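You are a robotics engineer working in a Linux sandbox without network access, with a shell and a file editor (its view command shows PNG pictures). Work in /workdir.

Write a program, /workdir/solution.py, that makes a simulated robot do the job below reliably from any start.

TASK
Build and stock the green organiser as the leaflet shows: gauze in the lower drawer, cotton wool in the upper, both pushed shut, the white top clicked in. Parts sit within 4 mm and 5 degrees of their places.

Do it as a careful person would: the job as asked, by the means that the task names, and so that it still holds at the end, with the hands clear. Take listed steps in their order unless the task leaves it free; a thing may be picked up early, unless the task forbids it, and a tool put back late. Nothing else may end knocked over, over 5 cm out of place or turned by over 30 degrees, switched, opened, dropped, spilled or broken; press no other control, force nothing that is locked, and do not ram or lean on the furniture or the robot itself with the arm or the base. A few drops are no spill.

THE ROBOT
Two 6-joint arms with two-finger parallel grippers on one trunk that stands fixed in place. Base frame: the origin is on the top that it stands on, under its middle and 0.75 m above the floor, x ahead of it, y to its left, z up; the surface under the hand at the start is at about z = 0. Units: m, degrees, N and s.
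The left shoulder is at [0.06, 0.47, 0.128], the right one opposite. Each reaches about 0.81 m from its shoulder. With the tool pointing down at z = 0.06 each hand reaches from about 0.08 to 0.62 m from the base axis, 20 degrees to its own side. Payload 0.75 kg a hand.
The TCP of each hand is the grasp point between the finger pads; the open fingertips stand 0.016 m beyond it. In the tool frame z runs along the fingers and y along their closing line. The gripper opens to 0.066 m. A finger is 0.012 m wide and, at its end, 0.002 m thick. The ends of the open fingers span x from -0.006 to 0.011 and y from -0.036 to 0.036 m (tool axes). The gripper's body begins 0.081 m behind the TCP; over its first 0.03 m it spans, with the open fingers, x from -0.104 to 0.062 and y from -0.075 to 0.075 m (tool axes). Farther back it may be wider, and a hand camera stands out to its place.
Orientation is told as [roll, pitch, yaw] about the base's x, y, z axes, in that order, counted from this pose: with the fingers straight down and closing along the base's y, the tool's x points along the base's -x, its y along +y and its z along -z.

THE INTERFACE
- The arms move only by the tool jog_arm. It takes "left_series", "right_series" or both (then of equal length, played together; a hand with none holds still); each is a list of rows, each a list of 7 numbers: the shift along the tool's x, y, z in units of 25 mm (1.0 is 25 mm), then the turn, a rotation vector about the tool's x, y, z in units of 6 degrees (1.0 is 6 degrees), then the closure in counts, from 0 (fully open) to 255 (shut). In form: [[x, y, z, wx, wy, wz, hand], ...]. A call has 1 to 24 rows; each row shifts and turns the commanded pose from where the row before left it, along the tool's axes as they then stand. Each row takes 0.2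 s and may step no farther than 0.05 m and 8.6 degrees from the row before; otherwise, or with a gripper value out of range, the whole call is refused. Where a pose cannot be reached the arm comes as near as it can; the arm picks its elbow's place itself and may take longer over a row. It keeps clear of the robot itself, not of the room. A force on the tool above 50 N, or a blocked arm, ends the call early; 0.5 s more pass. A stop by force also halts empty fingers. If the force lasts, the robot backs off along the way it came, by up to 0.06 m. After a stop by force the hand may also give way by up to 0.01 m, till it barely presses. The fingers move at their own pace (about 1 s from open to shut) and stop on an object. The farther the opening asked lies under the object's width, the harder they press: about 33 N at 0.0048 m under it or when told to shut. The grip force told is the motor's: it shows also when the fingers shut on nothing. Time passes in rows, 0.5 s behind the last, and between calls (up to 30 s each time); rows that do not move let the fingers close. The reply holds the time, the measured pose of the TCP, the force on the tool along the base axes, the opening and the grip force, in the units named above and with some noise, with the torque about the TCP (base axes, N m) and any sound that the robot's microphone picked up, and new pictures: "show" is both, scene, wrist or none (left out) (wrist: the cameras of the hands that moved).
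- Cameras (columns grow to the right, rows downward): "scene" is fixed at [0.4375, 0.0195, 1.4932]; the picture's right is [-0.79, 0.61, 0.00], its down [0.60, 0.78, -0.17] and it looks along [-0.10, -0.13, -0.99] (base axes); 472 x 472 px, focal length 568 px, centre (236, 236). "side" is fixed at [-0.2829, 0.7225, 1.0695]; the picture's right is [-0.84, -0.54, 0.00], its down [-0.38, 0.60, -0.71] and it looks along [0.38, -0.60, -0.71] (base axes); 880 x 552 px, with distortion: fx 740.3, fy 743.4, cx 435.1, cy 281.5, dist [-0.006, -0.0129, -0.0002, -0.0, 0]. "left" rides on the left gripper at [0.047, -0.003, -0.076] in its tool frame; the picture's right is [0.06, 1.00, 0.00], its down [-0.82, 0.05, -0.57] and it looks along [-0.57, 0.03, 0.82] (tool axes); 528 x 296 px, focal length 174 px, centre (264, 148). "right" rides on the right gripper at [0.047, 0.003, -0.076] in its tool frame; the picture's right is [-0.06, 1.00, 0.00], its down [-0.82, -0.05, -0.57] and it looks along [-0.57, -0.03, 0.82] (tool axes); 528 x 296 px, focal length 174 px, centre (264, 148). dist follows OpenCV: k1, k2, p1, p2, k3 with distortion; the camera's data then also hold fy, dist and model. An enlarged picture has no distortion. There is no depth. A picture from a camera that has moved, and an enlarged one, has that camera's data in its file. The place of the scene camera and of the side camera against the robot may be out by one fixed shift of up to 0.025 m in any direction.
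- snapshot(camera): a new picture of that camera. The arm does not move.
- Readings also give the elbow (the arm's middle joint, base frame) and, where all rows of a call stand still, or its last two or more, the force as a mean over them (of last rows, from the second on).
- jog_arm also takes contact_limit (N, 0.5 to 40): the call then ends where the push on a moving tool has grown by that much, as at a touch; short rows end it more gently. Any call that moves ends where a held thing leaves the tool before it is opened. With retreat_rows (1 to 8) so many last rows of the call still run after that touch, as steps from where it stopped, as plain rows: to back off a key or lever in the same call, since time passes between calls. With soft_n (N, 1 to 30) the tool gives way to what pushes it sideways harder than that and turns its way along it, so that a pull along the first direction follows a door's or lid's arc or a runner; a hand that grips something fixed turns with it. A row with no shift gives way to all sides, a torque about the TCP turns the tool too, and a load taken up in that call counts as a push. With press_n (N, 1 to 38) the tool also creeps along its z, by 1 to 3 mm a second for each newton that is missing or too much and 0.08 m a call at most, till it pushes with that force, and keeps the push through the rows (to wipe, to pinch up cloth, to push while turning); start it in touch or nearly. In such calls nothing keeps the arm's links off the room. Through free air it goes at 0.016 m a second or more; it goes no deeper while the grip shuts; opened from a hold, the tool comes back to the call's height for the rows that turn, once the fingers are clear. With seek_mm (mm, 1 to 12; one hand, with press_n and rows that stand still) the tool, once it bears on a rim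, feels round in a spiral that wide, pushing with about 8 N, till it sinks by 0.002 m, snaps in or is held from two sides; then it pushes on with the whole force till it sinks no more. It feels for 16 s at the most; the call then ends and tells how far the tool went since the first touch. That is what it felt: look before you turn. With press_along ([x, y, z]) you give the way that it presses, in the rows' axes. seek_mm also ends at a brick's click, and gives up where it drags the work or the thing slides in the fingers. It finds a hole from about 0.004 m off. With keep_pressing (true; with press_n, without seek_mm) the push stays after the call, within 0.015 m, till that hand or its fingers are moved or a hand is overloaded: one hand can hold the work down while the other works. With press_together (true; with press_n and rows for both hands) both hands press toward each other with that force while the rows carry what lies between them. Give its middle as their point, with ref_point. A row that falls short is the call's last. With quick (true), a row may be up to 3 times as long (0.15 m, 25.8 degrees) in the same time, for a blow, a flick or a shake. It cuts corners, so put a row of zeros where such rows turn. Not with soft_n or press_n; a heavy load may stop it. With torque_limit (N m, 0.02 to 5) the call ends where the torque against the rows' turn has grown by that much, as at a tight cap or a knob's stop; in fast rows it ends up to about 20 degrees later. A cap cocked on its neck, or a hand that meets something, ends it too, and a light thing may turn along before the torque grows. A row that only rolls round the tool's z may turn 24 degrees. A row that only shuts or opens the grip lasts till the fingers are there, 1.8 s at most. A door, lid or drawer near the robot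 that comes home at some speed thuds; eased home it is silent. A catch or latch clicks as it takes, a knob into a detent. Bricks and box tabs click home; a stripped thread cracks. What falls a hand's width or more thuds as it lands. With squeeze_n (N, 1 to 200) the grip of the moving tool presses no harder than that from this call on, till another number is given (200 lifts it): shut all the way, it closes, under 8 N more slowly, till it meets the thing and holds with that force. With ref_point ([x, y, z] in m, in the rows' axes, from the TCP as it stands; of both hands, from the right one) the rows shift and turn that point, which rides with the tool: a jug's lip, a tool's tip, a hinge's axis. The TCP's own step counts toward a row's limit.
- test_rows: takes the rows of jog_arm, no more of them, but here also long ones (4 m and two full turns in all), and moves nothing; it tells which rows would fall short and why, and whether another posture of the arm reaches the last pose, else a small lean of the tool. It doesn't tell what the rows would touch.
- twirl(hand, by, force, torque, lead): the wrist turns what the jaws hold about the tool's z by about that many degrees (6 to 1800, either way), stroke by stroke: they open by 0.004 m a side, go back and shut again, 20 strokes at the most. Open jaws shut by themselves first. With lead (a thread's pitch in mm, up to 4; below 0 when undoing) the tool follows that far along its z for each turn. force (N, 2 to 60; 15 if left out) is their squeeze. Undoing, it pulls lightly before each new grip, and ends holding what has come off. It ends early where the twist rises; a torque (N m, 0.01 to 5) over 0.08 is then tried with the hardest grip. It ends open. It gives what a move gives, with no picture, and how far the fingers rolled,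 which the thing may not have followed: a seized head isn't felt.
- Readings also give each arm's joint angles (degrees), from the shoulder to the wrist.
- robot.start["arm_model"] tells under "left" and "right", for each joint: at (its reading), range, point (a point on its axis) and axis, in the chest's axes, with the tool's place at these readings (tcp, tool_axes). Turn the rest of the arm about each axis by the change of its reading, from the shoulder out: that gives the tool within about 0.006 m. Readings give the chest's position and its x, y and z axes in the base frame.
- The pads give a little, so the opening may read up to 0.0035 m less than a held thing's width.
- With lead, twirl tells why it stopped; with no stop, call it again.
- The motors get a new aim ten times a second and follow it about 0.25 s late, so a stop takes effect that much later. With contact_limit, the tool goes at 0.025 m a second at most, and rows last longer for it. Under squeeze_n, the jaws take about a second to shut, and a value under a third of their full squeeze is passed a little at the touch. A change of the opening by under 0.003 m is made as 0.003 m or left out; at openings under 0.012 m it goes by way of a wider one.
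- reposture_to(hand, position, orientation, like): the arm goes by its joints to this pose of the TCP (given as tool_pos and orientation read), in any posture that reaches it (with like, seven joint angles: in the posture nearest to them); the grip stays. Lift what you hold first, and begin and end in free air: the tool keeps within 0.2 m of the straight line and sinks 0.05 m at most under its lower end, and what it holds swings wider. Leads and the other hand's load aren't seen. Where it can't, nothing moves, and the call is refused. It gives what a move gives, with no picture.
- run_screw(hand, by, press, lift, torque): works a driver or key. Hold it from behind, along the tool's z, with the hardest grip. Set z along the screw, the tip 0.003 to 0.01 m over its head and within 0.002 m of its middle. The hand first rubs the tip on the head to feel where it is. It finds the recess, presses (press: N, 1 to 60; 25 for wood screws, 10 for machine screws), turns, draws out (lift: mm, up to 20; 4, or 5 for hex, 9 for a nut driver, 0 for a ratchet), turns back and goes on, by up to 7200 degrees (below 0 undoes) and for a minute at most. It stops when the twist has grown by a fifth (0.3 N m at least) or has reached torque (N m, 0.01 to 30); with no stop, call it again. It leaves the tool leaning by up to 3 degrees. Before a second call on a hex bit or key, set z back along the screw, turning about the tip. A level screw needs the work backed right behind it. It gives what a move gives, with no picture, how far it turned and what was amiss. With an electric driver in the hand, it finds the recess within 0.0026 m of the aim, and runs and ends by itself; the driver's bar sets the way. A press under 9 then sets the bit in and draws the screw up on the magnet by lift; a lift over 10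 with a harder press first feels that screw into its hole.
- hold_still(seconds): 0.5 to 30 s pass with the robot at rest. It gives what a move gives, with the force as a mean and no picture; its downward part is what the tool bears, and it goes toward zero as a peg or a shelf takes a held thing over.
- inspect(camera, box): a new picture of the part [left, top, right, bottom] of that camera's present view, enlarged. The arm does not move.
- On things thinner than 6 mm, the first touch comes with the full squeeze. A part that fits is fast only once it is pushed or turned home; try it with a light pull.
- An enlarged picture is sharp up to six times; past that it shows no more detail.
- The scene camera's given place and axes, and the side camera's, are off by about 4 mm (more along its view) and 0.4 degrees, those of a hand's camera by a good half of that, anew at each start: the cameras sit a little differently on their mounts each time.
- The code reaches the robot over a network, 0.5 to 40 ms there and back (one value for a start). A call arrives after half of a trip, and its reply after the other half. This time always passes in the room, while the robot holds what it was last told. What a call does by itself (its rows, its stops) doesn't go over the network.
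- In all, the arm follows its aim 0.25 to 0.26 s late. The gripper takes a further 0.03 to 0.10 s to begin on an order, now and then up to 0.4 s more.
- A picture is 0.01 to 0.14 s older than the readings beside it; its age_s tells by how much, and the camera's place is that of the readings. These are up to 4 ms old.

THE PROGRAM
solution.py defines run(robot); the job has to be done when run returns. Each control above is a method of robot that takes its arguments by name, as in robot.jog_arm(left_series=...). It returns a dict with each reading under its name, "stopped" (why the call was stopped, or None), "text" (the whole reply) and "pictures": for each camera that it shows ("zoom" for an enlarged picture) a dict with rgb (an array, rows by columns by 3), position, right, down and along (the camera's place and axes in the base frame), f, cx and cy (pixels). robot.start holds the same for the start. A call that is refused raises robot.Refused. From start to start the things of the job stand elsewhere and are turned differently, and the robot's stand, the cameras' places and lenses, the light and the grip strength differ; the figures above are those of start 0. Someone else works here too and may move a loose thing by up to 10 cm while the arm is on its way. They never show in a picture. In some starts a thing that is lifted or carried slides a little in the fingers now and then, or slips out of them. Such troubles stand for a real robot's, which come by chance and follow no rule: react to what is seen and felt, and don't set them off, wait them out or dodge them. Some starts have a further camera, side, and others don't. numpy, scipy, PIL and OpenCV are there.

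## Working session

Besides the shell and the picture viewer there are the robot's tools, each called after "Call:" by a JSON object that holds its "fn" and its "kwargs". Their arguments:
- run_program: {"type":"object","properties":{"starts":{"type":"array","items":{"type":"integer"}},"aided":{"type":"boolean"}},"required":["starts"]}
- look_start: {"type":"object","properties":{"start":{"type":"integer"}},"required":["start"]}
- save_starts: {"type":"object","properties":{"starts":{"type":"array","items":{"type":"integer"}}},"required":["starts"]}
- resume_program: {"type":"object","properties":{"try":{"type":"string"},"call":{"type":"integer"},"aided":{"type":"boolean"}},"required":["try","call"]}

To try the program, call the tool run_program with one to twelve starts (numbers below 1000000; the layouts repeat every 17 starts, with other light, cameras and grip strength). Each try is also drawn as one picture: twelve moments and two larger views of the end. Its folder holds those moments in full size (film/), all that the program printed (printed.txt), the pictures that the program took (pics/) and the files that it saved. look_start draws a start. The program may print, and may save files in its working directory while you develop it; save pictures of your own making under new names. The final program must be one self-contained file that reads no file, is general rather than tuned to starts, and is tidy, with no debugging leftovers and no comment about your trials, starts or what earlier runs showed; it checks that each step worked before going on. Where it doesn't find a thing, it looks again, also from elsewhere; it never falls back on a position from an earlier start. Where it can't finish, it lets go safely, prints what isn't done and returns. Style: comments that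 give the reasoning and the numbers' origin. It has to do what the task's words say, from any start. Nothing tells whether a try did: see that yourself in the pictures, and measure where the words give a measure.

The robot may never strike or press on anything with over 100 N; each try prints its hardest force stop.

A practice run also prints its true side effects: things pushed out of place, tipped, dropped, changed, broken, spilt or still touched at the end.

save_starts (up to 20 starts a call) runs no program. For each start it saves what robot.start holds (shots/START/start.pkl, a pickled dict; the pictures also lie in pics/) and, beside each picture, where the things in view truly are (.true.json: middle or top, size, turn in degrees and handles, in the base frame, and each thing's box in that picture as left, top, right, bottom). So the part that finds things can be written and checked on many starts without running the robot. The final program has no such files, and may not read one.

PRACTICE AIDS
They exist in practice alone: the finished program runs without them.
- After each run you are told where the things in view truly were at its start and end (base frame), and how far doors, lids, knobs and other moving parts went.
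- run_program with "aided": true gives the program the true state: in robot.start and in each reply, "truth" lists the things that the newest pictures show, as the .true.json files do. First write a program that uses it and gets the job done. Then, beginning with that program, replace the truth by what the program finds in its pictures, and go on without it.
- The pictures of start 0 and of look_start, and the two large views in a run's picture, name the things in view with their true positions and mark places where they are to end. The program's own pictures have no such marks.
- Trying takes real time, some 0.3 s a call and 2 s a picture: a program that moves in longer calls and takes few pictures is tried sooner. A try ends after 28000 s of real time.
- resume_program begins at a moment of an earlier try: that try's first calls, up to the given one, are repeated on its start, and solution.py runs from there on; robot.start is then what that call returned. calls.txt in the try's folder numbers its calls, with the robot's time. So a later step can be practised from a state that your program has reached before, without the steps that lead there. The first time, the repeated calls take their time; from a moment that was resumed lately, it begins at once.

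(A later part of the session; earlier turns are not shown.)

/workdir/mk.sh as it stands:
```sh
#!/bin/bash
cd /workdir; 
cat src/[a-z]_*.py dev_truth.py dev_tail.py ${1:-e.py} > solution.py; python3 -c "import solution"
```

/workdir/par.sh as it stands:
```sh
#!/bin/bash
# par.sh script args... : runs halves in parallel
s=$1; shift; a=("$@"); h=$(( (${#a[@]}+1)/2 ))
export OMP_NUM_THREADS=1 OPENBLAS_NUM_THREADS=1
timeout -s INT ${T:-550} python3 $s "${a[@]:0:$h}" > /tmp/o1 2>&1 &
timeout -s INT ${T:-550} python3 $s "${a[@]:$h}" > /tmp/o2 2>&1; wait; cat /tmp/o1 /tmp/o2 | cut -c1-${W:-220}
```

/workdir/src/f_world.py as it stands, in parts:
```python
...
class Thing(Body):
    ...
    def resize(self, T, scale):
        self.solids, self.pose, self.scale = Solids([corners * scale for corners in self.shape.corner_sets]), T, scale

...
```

```bash
cd /workdir && cat src/n_parts.py src/z_main.py dev_tail.py
```

```text
# --------------------------------------------------------------------------------------
# How each kind of part is handled
# --------------------------------------------------------------------------------------

class DividerJob(Job):
    def __init__(self, bench, thing, divider):
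        super().__init__(bench, thing)
        self.divider = divider
        self.home = self.place(FLOOR)
        self.allowed = (0.6, 1.2, 1.2) if divider.grooves else (1.2, 0.5, 1.2)

    def grasps(self):
        # The fingers are some 22 mm wide where they cross the edge, and must keep off the grooves.
        spots = {0: (-8, 0, 8), 1: (-34, -22, 22, 34), 2: (-46, 0, 46)}[len(self.divider.grooves)]
        return [grasp for x in spots for depth, cost in ((20 * MM, 0), (14 * MM, 0.4))
                for grasp in self.pinches((x, 0, self.divider.height), depth, 0, cost + abs(x) / 80, range(-48, 49, 6), (-8, -4, 0, 4, 8))]

    def place(self, z, toward_wall=0.0):
        x, y, yaw = self.divider.seat
        return self.shell.at(*((x, y) + np.array(self.divider.wall) * toward_wall), z) @ turn(EZ, yaw * DEG)

    def ways(self):
        edge, place = self.divider.edge, self.place
        return [(0, [place(RIM + 18 if any(self.divider.wall) else edge + 30, -8), place(edge + 4, -2.5), place(edge + 2.5, 1),
                     place(edge - 7, 0.8), place(self.divider.mouth - 10), place(FLOOR)])]

    def put(self):
        self.carry()
        way = self.way
        self.enter(*([way[2:4], way[4:5]] if self.divider.grooves else [way[2:5]]))
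        self.leave(way[5])
        self.measure()


class DrawerJob(Job):
    opening, release = 32 * MM, 22 * MM
    turns = (np.eye(4),)
    slants = (45, 72)
    allowed = (0.6, 1.5, 0.8)
    play = (((0.6, 3, 0.7), (1, 0.3, 0.5)), ((0, 25, 0), 0))   # in its slot it can only slide

    def __init__(self, bench, thing, sill=FLOOR):
        super().__init__(bench, thing)
        self.sill = sill
        self.home = self.place(2 * DRAWER_Y, 0)

    def grasps(self):
        return [grasp for side in (-1, 1) for y in (-50, -35, -20, -5)
                for grasp in self.pinches((side * (DRAWER_X - 0.95), y, DRAWER_Z), 24 * MM, 90, abs(y) / 100, leans=(-12, -6, 0, 6, 12))]

    def leading_points(self):
        return box((-DRAWER_X, DRAWER_X), (DRAWER_Y - 30, DRAWER_Y), (0, DRAWER_Z)) * MM * self.thing.scale

    def place(self, depth, rise):
        """The drawer with its back end `depth` inside the shell."""
        return self.shell.at(BAY_X, -76 - DRAWER_Y + depth, self.sill + rise)

    def ways(self):
        # The slot is only 3 to 4 mm higher than the drawer. Coming in on a downward slope, it slips
        # in even if it first meets the slot's lintel. The upper one stays up only with its middle well in.
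        rise, depths = (0, (50, 70, 90)) if self.sill == FLOOR else (0.7, (90, 100))
        return [((100 - depth) / 200, [self.place(-14, 26), self.place(-3.5, rise + 4.2), self.place(6, 0),
                                       self.place(14, 0), self.place(depth, 0)]) for depth in depths]

    def put(self):
        self.carry()
        self.enter(self.way[2:4])
        self.leave(self.way[4])
        self.measure()

    def needs_push(self):
        across, out, up = np.abs(self.misses(self.home)).max(0) / MM
        return across < 6 and up < 5 and out < 135

    def push(self):
        def rest():
            return -self.misses(self.home)[:, 1].mean()

        touch = self.reach_for((0, -DRAWER_Y - 12, 21), EY * max(rest(), MM), EY - EZ)
        along = self.shell.pose[:3, 1]
        # The arm is soft and the shell light: 4 mm more press it shut and shift the shell by next to nothing.
        shut = pose(along * (rest() + 4 * MM)) @ touch
        self.arm.glide(shut, speed=0.03, in_air=False)
        self.thing.pose = self.shell.pose @ self.home
        self.arm.glide(pose(-20 * MM * along) @ shut, LIFT @ pose(-30 * MM * along) @ shut, in_air=False)
        self.measure()


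class StockJob(Job):
    opening, thin = FULL_OPENING, False
    squeeze = 5                           # cartons and soft things are marked from about 7 N on
    slants = (15, 50)
    allowed = (1.0, 2.0, 2.5)

    def __init__(self, bench, thing, sill=FLOOR):
        super().__init__(bench, thing)
        self.release = 2 * thing.solids.high[0] + 5 * MM
        self.home = self.shell.at(BAY_X, -1.3, sill + 1.8)

    def grasps(self):
        height = self.thing.shape.high[2] / MM
        return [grasp for y in (-20, -10, 0, 10, 20)
                for grasp in self.pinches((0, y, 0.42 * height), 0, 90, abs(y) / 20, leans=(-12, -6, 0, 6, 12))]

    def ways(self):
        return [(z / 8, [self.shell.at(BAY_X, -1.3, height) for height in (RIM + 18, RIM + 4, RIM - 10, z)]) for z in range(60, 84, 3)]

    def put(self):
        self.carry()
        self.hover()
        self.leave(self.way[-1])
        self.arm.set_opening(FULL_OPENING)
        self.thing.pose = self.shell.pose @ self.home
        self.measure()

    def is_home(self):
        return (self.offset() < (20, 40, 12)).all()   # anywhere on the drawer's floor


class BottleJob(Job):
    opening, release, thin = 54 * MM, 46 * MM, False
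    turns = [turn(EZ, angle * DEG) for angle in range(0, 360, 30)]
    allowed = (0.8, 0.8, 2.0)

    def __init__(self, bench, thing):
        super().__init__(bench, thing)
        self.home = self.shell.at((TRAY_X + PLATE + TRAY_RIGHT) / 2, BACK_ROW, FLOOR)

    def grasps(self):
        """By the cap; a lying bottle also by its body, though only to stand it up."""
        if self.thing.pose[2, 2] > 0.7:
            return [grasp for yaw in range(0, 180, 30) for grasp in self.pinches((0, 0, 102), 9 * MM, yaw, 0, range(-75, 76, 15))]
        return [(cost / 4, grasp) for yaw in range(0, 360, 10) for z in (40, 60)
                for cost, grasp in self.pinches((0, 0, z), 7 * MM, yaw, 0, range(40, 141, 10))]

    def leading_points(self):
        return np.outer((0, self.thing.solids.high[2]), EZ)

    def ways(self):
        return [(0, [self.shell.at(z=z) @ self.home for z in (RIM + 18, 72, 48, 2)])]

    def put(self):
        self.carry()
        self.enter(self.way[2:4])
        self.steer_to(self.way[3])
        self.leave()
        self.measure()

    def offset(self):
        return np.abs(self.misses(self.home)).max(0) / MM


class TopJob(Job):
    slants = (40, 65)

    def __init__(self, bench, thing):
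        super().__init__(bench, thing)
        self.home, self.presses, self.clicked = self.shell.at(BAY_X, 0, LEDGE), 0, False

    def grasps(self):
        depth = 10 * MM * self.thing.scale
        spots = [(x, 0, 0) for x in (-22, 0, 22)]
        spots += [(side * (TOP_X - 1.25), y, 90) for side in (-1, 1) for y in (-52, -22, 22, 52)]
        spots += [(x, side * (TOP_Y - 1.25), 0) for side in (-1, 1) for x in (-22, 0, 22)]
        return [grasp for x, y, yaw in spots
                for grasp in self.pinches((x, y, TOP_Z), depth, yaw, math.hypot(x, y) / 50, range(-60, 61, 6), range(-21, 22, 7))]

    def ways(self):
        return [(0, [self.shell.at(BAY_X, 0, z) for z in (RIM + 18, RIM + 3.5, RIM - 5)])]

    def put(self):
        self.carry()
        self.enter(self.way[2:])
        self.leave(self.way[2])
        self.measure()

    def is_home(self):
        return self.clicked and self.presses > 1 and super().is_home()

    def needs_push(self):
        return (self.offset() < (3, 3, 8)).all()

    def push(self):
        touch = self.reach_for((0, 20 * (-1) ** self.presses, 3), -5 * MM * EZ, -EZ)
        arm = self.arm
        self.presses += 1
        with arm.venture():
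            arm.glide(shift(z=-3 * MM) @ touch, speed=0.02, in_air=False)
            self.clicked = any("heard" in arm.press(-newtons * EZ)["text"] for newtons in (14, 24, 34)) or self.clicked
        arm.glide(shift(z=45 * MM) @ touch, in_air=False)
        self.measure()


class SetAside(Job):
    """Puts a thing down on the table between the arms, out of the needed space."""

    turns = (np.eye(4),)

    def __init__(self, job, needed):
        super().__init__(job.bench, job.thing)
        self.grasps, self.opening, self.release, self.squeeze = job.grasps, job.opening, job.opening, job.squeeze
        self.thin, self.arm, self.needed, self.done = job.thin, job.arm, needed, False

    def ways(self):
        bench, thing = self.bench, self.thing
        keep_off = bench.bodies(but=thing)[1:] + self.needed
        spots = sorted(itertools.product(np.arange(0.06, 0.3, 0.02), np.arange(-0.3, 0.1, 0.02)), key=lambda xy: math.dist(xy, (0.18, -0.05)))
        ways = []
        for cost, rest in enumerate(RESTS[thing.shape]):
            places = (level(x, y, bench.table, bench.random.uniform(-math.pi, math.pi)) @ scaled(rest, thing.scale)
                      for x, y in spots for _ in range(3))
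            free = (T for T in places if not any(meet(thing.placed(T), body, 30 * MM) for body in keep_off))
            ways += [(4 * cost, inverse(self.shell.pose) @ [LIFT @ T, T]) for T in itertools.islice(free, 24)]
        return ways

    def make_room(self):
        self.plan()

    def put(self):
        self.bring_over()
        self.arm.glide(self.arm.chain.eased(self.tool_for(self.way[0])), speed=0.1)
        self.arm.glide(self.tool_for(self.way[1]), speed=0.03)
        self.let_go()
        self.done = True

    def is_home(self):
        return self.done


HANDLING = {DRAWER: DrawerJob, GAUZE: StockJob, COTTON: StockJob, BOTTLE: BottleJob, TOP: TopJob}


# --------------------------------------------------------------------------------------
# The whole job
# --------------------------------------------------------------------------------------

def list_jobs(bench):
    """Finds all parts and returns the leaflet's steps, in its order."""
    shell = bench.shell
    kit = (("dividers' board", RACK), ("drawer", DRAWER), ("drawer", DRAWER), ("gauze", GAUZE), ("cotton wool", COTTON),
           ("top", TOP), ("bottle", BOTTLE))
    rack, *drawers, gauze, cotton, top, bottle = bench.lost = [Thing(name, shape, pose(), shell.scale) for name, shape in kit]
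    roll_call(bench)
    if bench.lost:
        raise Setback("not found: " + ", ".join(thing.name for thing in bench.lost))
    # The drawers are alike. The one that stands nearer to the slots goes first, so that it is out of the way.
    lower, upper = sorted(drawers, key=lambda drawer: norm(drawer.centre - (shell.pose @ shell.at(BAY_X, -160))[:3, 3]))
    lower.name, upper.name = "lower drawer", "upper drawer"
    return [*(DividerJob(bench, thing, divider) for thing, divider in zip(unpack(bench, rack), DIVIDERS)),
            DrawerJob(bench, lower), StockJob(bench, gauze), DrawerJob(bench, upper, RAIL), StockJob(bench, cotton, RAIL),
            BottleJob(bench, bottle), TopJob(bench, top)]


def run(robot):
    bench, jobs = Bench(robot), []
    try:
        get_bearings(bench)
        jobs = list_jobs(bench)
        while jobs:
            jobs[0].do()
            jobs.pop(0)
        print("The organiser is built and stocked.")
    except (Setback, robot.Refused) as setback:
        print(f"Stopped, {setback}. Not done: {', '.join(job.thing.name for job in jobs) or 'all steps'}.")
    with suppress(Setback, robot.Refused):
        if jobs and bench.holds(jobs[0].thing):
            SetAside(jobs[0], []).do()
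        clear_view(bench)


# ======================= development only =======================
import os, pickle, time, traceback
np.set_printoptions(precision=2, suppress=True, linewidth=200)
U6 = np.array([1e3, 1e3, 1e3, 1 / DEG, 1 / DEG, 1 / DEG])
START = int(os.getcwd().split('start')[-1]) if 'start' in os.getcwd() else 0
T0 = time.time(); COUNT = [0, 0]; BENCH = []
def say(*a):
    print(f'[{time.time()-T0:4.0f}s c{COUNT[0]}]', *a, flush=True)
def true_things(word, s=None):
    return [t for t in TRUTH[(START if s is None else s) % 17]['things'] if word in t['name']]
def true_shell(s=None):
    t = true_things('shell', s)[0]
    return level(*t['centre'][:2], t['foot_top_z'][0], t['yaw'] * DEG), t['size'][0] / .24
def overlay(name, view, items, S=1.5):
    im = (255 * (np.clip(view.rgb[:, :, ::-1], 0, 255) / 255) ** .7).astype('u1'); im = cv2.resize(im, None, fx=S, fy=S, interpolation=cv2.INTER_CUBIC)
    for k, (thing, T) in enumerate(items):
        for p in view.without(thing).edges(thing.shape, T, thing.scale)[1]:
            cv2.circle(im, tuple(np.round(((p + .5) * S - .5) * 8).astype(int)), 5, [(0, 0, 255), (255, 0, 255), (0, 200, 255)][k % 3], -1, cv2.LINE_AA, 3)
    cv2.imwrite(name + '.jpg', im, [1, 85])
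def packed(view):
    return view.but(rgb=cv2.imencode('.png', view.rgb.astype('u1'))[1], smooth=None,
                    screens=[(getattr(b, 'name', ''), b.solids.corner_sets, b.pose, b.berth) for b in view.screens]).__dict__
_locate = locate
def locate(view, thing, covariance, *a, **k):
    t = time.time(); fit = _locate(view, thing, covariance, *a, **k); COUNT[1] += 1
    say(f'fit {COUNT[1]:03d} {thing.name}{"*" if a and a[0] else ""}: match {fit.match:.2f} sup {fit.support:.0f} ev {fit.evidence:.0f} d', numbers(inverse(thing.pose) @ fit.pose) * U6, 'sd', np.sqrt(np.diag(fit.covariance))[:6] * U6, f'{time.time()-t:.1f}s')
    pickle.dump(([packed(view.without(thing))], thing.name, thing.pose, thing.scale, covariance, a, k, fit.pose), open(f'f{COUNT[1]:03d}.pkl', 'wb'))
    return fit
LATEST = {}
class Counting:
    def __init__(s, robot): s.robot = robot; s.start = robot.start; s.Refused = robot.Refused; s.log = open('replies.txt', 'w')
    def __getattr__(s, n):
        def f(**k):
            r = getattr(s.robot, n)(**k); COUNT[0] += 1
            if n != 'inspect':
                s.last = r; s.log.write(f'--- {COUNT[0]} {n} {[(a, b if "series" not in a else len(b)) for a, b in k.items()]}\n{r["text"]}\n'); s.log.flush()
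            if r.get('stopped'): say('STOPPED', r['stopped'])
            for name in {t['name'] for t in r.get('truth') or []}: LATEST[name] = [dict(t, call=COUNT[0]) for t in r['truth'] if t['name'] == name]
            for line in r['text'].split('\n'):
                if any(w in line.lower() for w in ('sound', 'hear', 'click', 'thud')): say('SOUND', line, [(a, b) for a, b in r.items() if 'hear' in a or 'sound' in a])
            return r
        return f
WORDS = {SHELL: 'shell', DRAWER: 'green drawer', GAUZE: 'gauze', COTTON: 'folded', BOTTLE: 'spirit', TOP: 'organiser top', **{d.shape: d.name.replace('left', 'low').replace('right', 'low') for d in DIVIDERS}}
def true_in_shell(bench, thing):
    """centre and yaw in the shell: believed minus true"""
    c = [t for n, ts in LATEST.items() if WORDS[thing.shape] in n for t in ts if t['call'] > COUNT[0] - 2]; s = LATEST.get('green organiser shell')
    if not c or not s: return ''
    t = min(c, key=lambda t: norm(t['centre'] - thing.centre)); s = s[0]; W = level(*s['centre'][:2], s['foot_top_z'][0], s['yaw'] * DEG)
    rel = inverse(bench.shell.pose) @ thing.pose
    return f"ERR {(apply(rel, thing.solids.middle) - apply(inverse(W), t['centre'])) * 1e3} yaw {wrap(yaw_of(rel) / DEG - t['yaw'] + s['yaw'], 90):.1f} tilt {t['tilt']} z {t['foot_top_z']} shell {s['centre']} {s['yaw']}"
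MOVES = []
_follow = Arm.follow
def follow(self, postures, *a, **k):
    q0, d0 = self.joints, self.droop.copy()
    try: return _follow(self, postures, *a, **k)
    finally: MOVES.append(dict(call=COUNT[0], arm=self.name, q0=q0, path=np.array(postures), q1=self.joints, aim=self.chain.joints(self.command) + self.offsets, droop=d0, offsets=self.offsets.copy(), force=self.bench.robot.last[self.name + '_ft_force']))
Arm.follow = follow
def truth_room(bench, berth):
    R, L = map(np.array, (TRUTH[START % 17]['room'], TRUTH[START % 17]['leaflet'])); bench.furnish(R, Thing('leaflet', LEAFLET, L, 1., berth))
def true_pose(t, shape, sc):
    T = level(*t['centre'], t['yaw'] * DEG)
    if t['tilt'] > 60: T = T @ turn(EY, math.pi / 2)
    return T @ pose(-shape.middle * sc)
def truth_things(bench):
    W, sc = true_shell(); bench.shell.resize(W, sc); bench.table = W[2, 3]; bench.things = [bench.shell]; truth_room(bench, .005)
    for a in bench.arms: a.berth = 0.
    out = {}
    for name, word, k, shape in (('drawer', 'green drawer', 0, DRAWER), ('drawer2', 'green drawer', 1, DRAWER), ('gauze', 'gauze', 0, GAUZE), ('cotton', 'folded', 0, COTTON), ('bottle', 'spirit', 0, BOTTLE), ('top', 'organiser top', 0, TOP)):
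        out[name] = Thing(name, shape, true_pose(true_things(word)[k], shape, sc), sc)
    t = true_things('low long')[0]
    rack = Thing('rack', RACK, level(*t['centre'][:2], W[2, 3], t['yaw'] * DEG) @ shift(y=59 * MM * sc), sc)
    bench.things += [rack, *out.values()]; bench.unseen = []
    bench.lenses['scene'].camera = pickle.load(open('/workdir/cams.pkl', 'rb'))[START]
    out.update({t.name: t for t in unpack(bench, rack)})
    return out
def truth_jobs(bench):
    T = truth_things(bench); D = sorted([T['drawer'], T['drawer2']], key=lambda t: norm(t.centre - apply(bench.shell.pose, (-.07, -.16, 0))))
    return [DividerJob(bench, T[d.name], d) for d in DIVIDERS] + [DrawerJob(bench, D[0]), StockJob(bench, T['gauze']), DrawerJob(bench, D[1], RAIL), StockJob(bench, T['cotton'], RAIL), BottleJob(bench, T['bottle']), TopJob(bench, T['top'])]
def _after(name, show):
    f = globals()[name]
    def g(*a, **k):
        t = time.time(); r = f(*a, **k); say(name, show(r, *a), f'{time.time()-t:.1f}s'); return r
    globals()[name] = g
def start_error(thing):
    c = true_things(WORDS.get(thing.shape, '?'))
    return (min((thing.centre - t['centre'] for t in c), key=norm) * 1e3).round() if c else ''
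_after('adjust', lambda r, b, S: r.round(1).tolist())
_after('clear_view', lambda r, b: [a.tool[:3, 3] for a in b.arms])
_after('get_bearings', lambda r, b: f"shell err {numbers(inverse(true_shell()[0]) @ b.shell.pose) * U6} {b.shell.scale:.3f}/{true_shell()[1]:.3f} room {(numbers(inverse(np.array(TRUTH[START % 17]['room'])) @ b.fixtures[-1].pose) * U6)[[0, 1, 5]]} {[(a.offsets / DEG).round(1) for a in b.arms]}")
_after('examine', lambda r, b, thing, T: f'{thing.name} {r} at {thing.placed(T).centre * 100} err {start_error(thing) if r else ""}')
_after('roll_call', lambda r, b, *a: [t.name for t in b.lost])
_after('unpack', lambda r, b, rack: [np.ptp(x.solids.corners, axis=0) for x in b.boards])
def _wrap(cls, name, show):
    f = getattr(cls, name)
    def g(self, *a, **k):
        t = time.time(); r = f(self, *a, **k); say(name, show(self, r), f'{time.time()-t:.1f}s'); return r
    setattr(cls, name, g)
_wrap(Job, 'plan', lambda s, r: f'{type(s).__name__} {s.thing.name} {s.arm.name} cost {COST} at {s.grasp[:3, 3] * 1e3} z {s.grasp[:3, 2]} x {s.grasp[:3, 0]} end {s.way[-1][:3, 3] * 1e3 / s.thing.scale}')
_wrap(Job, 'take', lambda s, r: ('width', s.bench.robot.last[s.arm.name + '_gripper_width'], s.bench.robot.last[s.arm.name + '_grip_force']))
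_wrap(Job, 'hover', lambda s, r: (s.misses(s.way[1]).min(0) * 1e3, s.misses(s.way[1]).max(0) * 1e3))
_wrap(Watch, 'measure', lambda s, r: f"{numbers(inverse(s.bench.shell.pose) @ s.thing.pose) * U6 / np.repeat([s.thing.scale, 1], 3)} cam {numbers(inverse(s.site) @ s.error @ s.site) * U6} {true_in_shell(s.bench, s.thing)}")
_wrap(Job, 'do', lambda s, r: f'DONE {type(s).__name__} {s.thing.name} {s.offset() if hasattr(s, "home") else ""}')
_wrap(Job, 'reach_for', lambda s, r: f'{s.arm.name} cost {COST} z {r[:3, 2]} width {s.bench.robot.last[s.arm.name + "_gripper_width"]}')
_wrap(Watch, '__init__', lambda s, r: apply(inverse(s.bench.shell.pose), (s.arm.other.tool @ s.arm.other.mount)[:3, 3]) * 1e3)
_run = run
def main(robot): _run(robot)
def run(robot):
    try: main(Counting(robot))
    except Exception as e: say('CRASH', repr(e)[:300], [(x.name, x.lineno) for x in traceback.extract_tb(e.__traceback__)[-12:]])
    pickle.dump(MOVES, open('moves.pkl', 'wb')); say('end'); print('\n' * 3000)
_rate = rate
def rate(arm, costs, tools, stages, *a):
    r = _rate(arm, costs, tools, stages, *a)
    if len(r) and os.environ.get('WHY'):
        q = arm.chain.joints(np.array(tools)); st = arm.strain(q); total = costs + st.max(1)
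        say('rate:', arm.name, 'reach per pose', np.isfinite(st).sum(0), 'all', np.isfinite(total).sum(), 'of', len(total), 'good', np.isfinite(r).sum(), 'best', r.min())
        for i in np.argsort(total)[:np.isfinite(total).sum()][::max(1, np.isfinite(total).sum() // 4)] if r.min() == np.inf else [r.argmin()]:
            out = []
            for part, hand, obstacles in stages:
                c = [arm.clearance(q[i, part], hand, [b]) for b in obstacles]; k = int(np.argmin([x.min() for x in c])); b = obstacles[k]
                out.append((getattr(b, 'name', 'fix%d' % (arm.bench.fixtures.index(b) if b in arm.bench.fixtures else -1)), (c[k] * 1e3).round().tolist()))
            say('   z', tools[i][1][:3, 2], out)
    return r
_cheapest = cheapest
def cheapest(options):
    options = list(options); COST[:] = [round(float(min([o[0] for o in options], default=np.inf)), 2)]; return _cheapest(options)
COST = []

SHAPES = dict(shell=SHELL, rack=RACK, drawer=DRAWER, gauze=GAUZE, cotton=COTTON, bottle=BOTTLE, top=TOP, **{d.name: d.shape for d in DIVIDERS})
def save_state(bench):
    key = {v: k for k, v in SHAPES.items()}
    pickle.dump(dict(start=START, table=bench.table, room=bench.fixtures[-1].pose, leaflet=bench.fixtures[2].pose, berth=bench.fixtures[-1].berth, boards=[(b.solids.corner_sets, b.pose, b.berth) for b in bench.boards],
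        things=[(t.name, key[t.shape], t.pose, t.scale, t.berth, t in bench.fitted) for t in bench.things], scene=bench.lenses['scene'].camera,
        arms=[dict(offsets=a.offsets, mount=a.mount, read_tool=a.read_tool, command=a.command, droop=a.droop, closure=a.closure, berth=a.berth,
                   hand=(a.hand.opening, a.hand.load and bench.things.index(a.hand.load), a.hand.grip)) for a in bench.arms]), open(f's{COUNT[0]:03d}.pkl', 'wb'))
def load_state(bench, f):
    s = pickle.load(open(f, 'rb')); bench.table = s['table']; bench.furnish(s['room'], Thing('leaflet', LEAFLET, s['leaflet'], 1., s['berth'])); bench.unseen = []; bench.lenses['scene'].camera = s['scene']
    bench.boards = [Body(Solids(c), T, b) for c, T, b in s['boards']]
    bench.things = [Thing(n, SHAPES[k], T, sc, b) for n, k, T, sc, b, _ in s['things']]; bench.shell = next(t for t in bench.things if t.shape is SHELL)
    bench.fitted = [t for t, r in zip(bench.things, s['things']) if r[-1]]
    for a, d in zip(bench.arms, s['arms']):
        a.__dict__.update(d); o, l, g = d['hand']; a.hand = Hand(o, l and bench.things[l], g)
def _saving(cls, name):
    f = getattr(cls, name)
    def g(self, *a, **k): save_state(self.bench); return f(self, *a, **k)
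    setattr(cls, name, g)
for _n in ('plan', 'bring_over', 'reach_for'): _saving(Job, _n)
```

View /workdir/start0/pics/000_side.png

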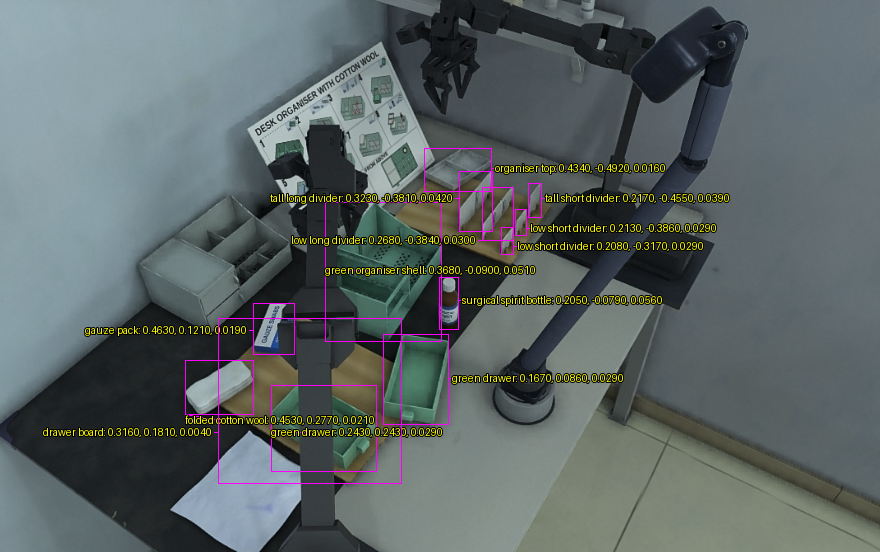

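```bash
cd /workdir && cat an29.py plans.py fake.py sf.py; ls runs | tail -12; cp -r src /tmp/src_ctx6
```

```text
import sys;sys.path.insert(0,'/workdir')
from fake import *
S.locate=S._locate;S.say=lambda *a:None
for n in map(int,sys.argv[1:]):
    S.START=n;b=S.Bench(S.Counting(Fake(n)));t0=time.time();S.find_workplace(b,b.look(None),.025);o=[]
    for a in b.arms:
        ob=a.obstacles();c=np.array([a.clearance(a.joints,a.hand,[x],.05)[0] for x in ob])*1e3;o.append({k:int(c[k]) for k in range(len(c)) if c[k]<14})
    try: S.clear_view(b);r='ok'
    except S.Setback as e: r=e
    print(n,(S.numbers(S.inverse(np.array(S.TRUTH[n%17]['room']))@b.fixtures[-1].pose)*S.U6)[[0,1,5]].round(),o,r,f'{time.time()-t0:.0f}s',flush=True)
"""planning only: plans.py layouts (env J = job name filter)"""
import os,sys;sys.path.insert(0,'/workdir')
from fake import *
if not os.environ.get('WHY'): S.say=lambda *a:None
for n in map(int,sys.argv[1:]):
    S.START=n;b=S.Bench(S.Counting(Fake(n)));J=S.truth_jobs(b);t0=time.time();out=[]
    for j in J:
        nm=''.join(w[0] for w in j.thing.name.split()) if ' ' in j.thing.name else j.thing.name[:3]
        if os.environ.get('J',nm)==nm:
            for tag,f in (('',lambda:j.plan()),('*',lambda:j.plan([t for t in b.loose if t is not j.thing and t.shape in S.HANDLING])),('>',lambda:(k:=S.SetAside(j,[]),k.plan(),setattr(j,'arm',k.arm)))):
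                try: f();out.append(f'{nm}{tag}:{j.arm.name[0]}{S.COST[0]:.1f}');break
                except S.Setback: pass
            else: out.append(nm+':NONE')
        j.thing.pose=b.shell.pose@j.home;b.fitted.append(j.thing)
    print(n,' '.join(out),f'{time.time()-t0:.0f}s',flush=True)
"""kinematic stand-in for the robot: python3 fake.py layouts..."""
import sys,os,time,numpy as np
sys.path.insert(0,'/workdir');import truth
os.makedirs('/tmp/fake',exist_ok=True);os.chdir('/tmp/fake')
import solution as S
class Fake:
    class Refused(Exception): pass
    def __init__(s,n):
        s.start=truth.start(n);s.r=dict(s.start);s.T={};s.M={};s.r['time']=0;s.r['text']='heard';s.r['stopped']=None;s.r['heard']='snap'
        for a in('left','right'):
            r,p,y=np.radians(s.r[a+'_orientation']);s.T[a]=S.pose(s.r[a+'_tool_pos'],S.rot(S.EZ*y)@S.rot(S.EY*p)@S.rot(S.EX*r))@S.DOWN
            s.M[a]=S.inverse(s.T[a])@S.given_camera(s.start['pictures'][a])
    def hold_still(s,seconds): return dict(s.r)
    def jog_arm(s,**k):
        for a in s.T:
            rows=k.get(a+'_series',[]);assert len(rows)<=24
            for row in rows:
                v=np.array(row[:6])*S.ROW_UNITS;assert S.norm(v[:3])<.05 and S.norm(v[3:])<8.6*S.DEG,row
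                s.T[a]=s.T[a]@S.small(v);s.r[a+'_gripper_width']=.066*(1-row[6]/255);s.r['time']+=.2
                if row[6]==255: s.r[a+'_gripper_width']=s.width
            s.r[a+'_tool_pos']=s.T[a][:3,3].copy();s.r[a+'_orientation']=S.Rotation.from_matrix((s.T[a]@S.DOWN)[:3,:3]).as_euler('xyz',degrees=True)
        s.r['time']+=.5;return dict(s.r)
    def inspect(s,camera,box):
        p=dict(s.start['pictures'][camera]);h,w=p['rgb'].shape[:2];assert 0<=box[0]<box[2]<=w and 0<=box[1]<box[3]<=h,box
        z=w/(box[2]-box[0]);p.update(f=p['f']*z,cx=(p['cx']-box[0])*z,cy=(p['cy']-box[1])*z)
        if camera in s.T: C=s.T[camera]@s.M[camera];p.update(position=C[:3,3],right=C[:3,0],down=C[:3,1],along=C[:3,2])
        return dict(pictures=dict(zoom=p),stopped=None,text='')
S.FRICTION[:]=0;S.FAKE=True
S.locate=lambda view,thing,*a,**k: S.Fit(thing.pose,thing.scale,.8,300,S.doubt(.3,.1),200)
S.roll_call=lambda *a:None
def main(f):
    b=S.Bench(S.Counting(f))
    for j in S.truth_jobs(b):
        if os.environ.get('J',j.thing.name)!=j.thing.name: j.thing.pose=b.shell.pose@j.home;b.fitted.append(j.thing);continue
        j.do()
_t=S.Job.take
def take(j):
    j.bench.robot.robot.width=.002 if j.thin else .02;_t(j)
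S.Job.take=take
if __name__=='__main__':
    for n in map(int,sys.argv[1:]):
        S.START=n;S.T0=time.time();S.COUNT[0]=0;print('=== layout',n);f=Fake(n)
        try: main(f)
        except Exception as e: print("FAIL",repr(e)[:200],[(x.name,x.lineno) for x in S.traceback.extract_tb(e.__traceback__)[1:]])
        print('robot time',round(f.r['time']),'cpu',round(time.time()-S.T0))
"""show fits: sf.py run k1 k2 ... (env S scale, RAW=1 adds plain picture, COLS)"""
exec(open('dev.py').read())
SH=dict(shell=SHELL,rack=RACK,drawer=DRAWER,drawer2=DRAWER,gauze=GAUZE,cotton=COTTON,bottle=BOTTLE,top=TOP,**{d.name:d.shape for d in DIVIDERS})
SH.update({'cotton wool':COTTON,'lower drawer':DRAWER,'upper drawer':DRAWER,"dividers' board":RACK,'leaflet':LEAFLET,'workplace':WORKPLACE})
if __name__=='__main__':
    ims=[];S=float(os.environ.get('S',1.5))
    for k in map(int,sys.argv[2:]):
        V,name,T,s,cov,a,kw,res=loadfit(sys.argv[1],k)
        for v in V:
            if os.environ.get('RAW'): ims.append(draw(v,[],S,.55))
            ims.append(draw(v,[(SH[name],res,s)]+[(SH[name],T,s)]*bool(os.environ.get('PRIOR')),S,.55));cv2.putText(ims[-1],str(k),(4,16),0,.6,(0,255,255))
    tile(ims,int(os.environ.get('COLS',2)),'v/a.png')
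015_start12
015_start13
016_start12
016_start13
017_start12
017_start13
019_start18
019_start21
020_start0
021_start18
021_start26
022_start18
```

```bash
cd /workdir && ./mk.sh && sed -i 's/b.look(None),.025)/b.look(None),.02)/' an29.py && ./par.sh an29.py 16 17 34 43; WHY=1 J=gau W=250 ./par.sh plans.py 15; grep -n -A16 '^15\b\|start 15\|layout 15' all_truth.txt | head -24 | cut -c1-200
```

```text
16 [ -4. -11.  -0.] [{}, {}] ok 1s
17 [-10.   0.  -1.] [{}, {5: -2}] no free place for the right arm 41s
34 [-20.   8.  -1.] [{}, {5: 0}] no free place for the right arm 39s
43 [-20.   5.  -1.] [{}, {5: -14}] no free place for the right arm 2s
[   0s c1] unpack [array([0.24, 0.32, 0.02]), array([0.36, 0.25, 0.01])] 0.3s
[   1s c1] rate: left reach per pose [170  54 184] all 54 of 650 good 0 best inf
[   1s c1]    z [ 0.16 -0.13 -0.98] [('fix6', [4.0, -3.0, -2.0]), ('gauze', [14.0, 3.0])]
[   1s c1]    z [ 0.36  0.15 -0.92] [('shell', [-4.0, -1.0, -4.0]), ('gauze', [10.0, 3.0])]
[   1s c1]    z [-0.17 -0.5  -0.85] [('fix6', [-39.0, -65.0, -46.0]), ('gauze', [9.0, 3.0])]
[   1s c1]    z [ 0.27  0.01 -0.96] [('shell', [14.0, -8.0, 13.0]), ('gauze', [13.0, 3.0])]
[   1s c1]    z [-0.17 -0.5  -0.85] [('fix6', [-20.0, -22.0, -12.0]), ('gauze', [9.0, 3.0])]
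[   1s c1] rate: right reach per pose [95 63 86] all 57 of 650 good 0 best inf
[   1s c1]    z [ 0.4   0.51 -0.77] [('shell', [-12.0, -15.0, -12.0]), ('gauze', [8.0, 6.0])]
[   1s c1]    z [ 0.46  0.46 -0.76] [('shell', [-12.0, -14.0, -12.0]), ('gauze', [7.0, 4.0])]
[   1s c1]    z [ 0.42  0.65 -0.64] [('shell', [-15.0, -14.0, -11.0]), ('gauze', [7.0, 4.0])]
[   1s c1]    z [ 0.37  0.69 -0.63] [('shell', [-15.0, -15.0, -12.0]), ('fix0', [14.0, 2.0])]
[   1s c1]    z [ 0.37  0.69 -0.63] [('shell', [-18.0, -14.0, -19.0]), ('fix0', [12.0, -10.0])]
[   1s c1] rate: left reach per pose [170  54 184] all 54 of 650 good 0 best inf
[   1s c1]    z [ 0.16 -0.13 -0.98] [('fix6', [4.0, -3.0, -2.0]), ('gauze', [14.0, 3.0])]
[   1s c1]    z [ 0.36  0.15 -0.92] [('shell', [-4.0, -1.0, -4.0]), ('gauze', [10.0, 3.0])]
[   1s c1]    z [-0.17 -0.5  -0.85] [('fix6', [-39.0, -65.0, -46.0]), ('gauze', [9.0, 3.0])]
[   1s c1]    z [ 0.27  0.01 -0.96] [('shell', [14.0, -8.0, 13.0]), ('gauze', [13.0, 3.0])]
[   1s c1]    z [-0.17 -0.5  -0.85] [('fix6', [-20.0, -22.0, -12.0]), ('gauze', [9.0, 3.0])]
[   1s c1] rate: right reach per pose [95 63 86] all 57 of 650 good 0 best inf
[   1s c1]    z [ 0.4   0.51 -0.77] [('shell', [-12.0, -15.0, -12.0]), ('gauze', [8.0, 6.0])]
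[   1s c1]    z [ 0.46  0.46 -0.76] [('shell', [-12.0, -14.0, -12.0]), ('gauze', [7.0, 4.0])]
[   1s c1]    z [ 0.42  0.65 -0.64] [('shell', [-15.0, -14.0, -11.0]), ('gauze', [7.0, 4.0])]
[   2s c1]    z [ 0.37  0.69 -0.63] [('shell', [-15.0, -15.0, -12.0]), ('fix0', [14.0, 2.0])]
[   2s c1]    z [ 0.37  0.69 -0.63] [('shell', [-18.0, -14.0, -19.0]), ('fix0', [12.0, -10.0])]
[   2s c1] rate: left reach per pose [170  54 184] all 54 of 650 good 0 best inf
[   2s c1]    z [ 0.16 -0.13 -0.98] [('fix6', [4.0, -3.0, -2.0]), ('gauze', [14.0, 3.0])]
[   2s c1]    z [ 0.36  0.15 -0.92] [('shell', [-4.0, -1.0, -4.0]), ('gauze', [10.0, 3.0])]
[   2s c1]    z [-0.17 -0.5  -0.85] [('fix6', [-39.0, -65.0, -46.0]), ('gauze', [9.0, 3.0])]
[   2s c1]    z [ 0.27  0.01 -0.96] [('shell', [14.0, -8.0, 13.0]), ('gauze', [13.0, 3.0])]
[   2s c1]    z [-0.17 -0.5  -0.85] [('fix6', [-20.0, -22.0, -12.0]), ('gauze', [9.0, 3.0])]
[   2s c1] rate: right reach per pose [95 63 86] all 57 of 650 good 0 best inf
[   2s c1]    z [ 0.4   0.51 -0.77] [('shell', [-12.0, -15.0, -12.0]), ('gauze', [8.0, 6.0])]
[   2s c1]    z [ 0.46  0.46 -0.76] [('shell', [-12.0, -14.0, -12.0]), ('gauze', [7.0, 4.0])]
[   2s c1]    z [ 0.42  0.65 -0.64] [('shell', [-15.0, -14.0, -11.0]), ('gauze', [7.0, 4.0])]
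[   2s c1]    z [ 0.37  0.69 -0.63] [('shell', [-15.0, -15.0, -12.0]), ('fix0', [14.0, 2.0])]
[   2s c1]    z [ 0.37  0.69 -0.63] [('shell', [-18.0, -14.0, -19.0]), ('fix0', [12.0, -10.0])]
15 gau:NONE 2s
```

```bash
cd /workdir && cat > /tmp/m.py <<'EOF'
import sys,cv2,numpy as np,glob
ims=[]
for s in sys.argv[2:]:
    f=glob.glob(f'/workdir/shots/{s}/pics/*{sys.argv[1]}.png')
    if not f: print('none',s);continue
    im=cv2.imread(f[0]);im=(255*(im/255)**.6).astype('u1');im=cv2.resize(im,None,fx=1.5 if sys.argv[1]=='scene' else 1,fy=1.5 if sys.argv[1]=='scene' else 1,interpolation=cv2.INTER_CUBIC);cv2.putText(im,s,(4,18),0,.7,(0,255,255),2);ims.append(im)
while len(ims)%2: ims.append(ims[0]*0)
cv2.imwrite('/workdir/v/a.png',np.vstack([np.hstack(ims[i:i+2]) for i in range(0,len(ims),2)]))
EOF
ls shots/*/pics/*side.png | cut -d/ -f2 | sort -n | tr '\n' ' '; python3 /tmp/m.py scene 15 16 2 9
```

```text
0 1 2 3 4 5 6 7 8 9 10 11 12 13 14 15 16 17 18 19 20 21 22 23 24 25 26 27 28 29 30 31 32 33 34 35 36 37 38 39 40 41 42 43 44 45 46 47 48 49 50 52 53 55 58 63 70 
```

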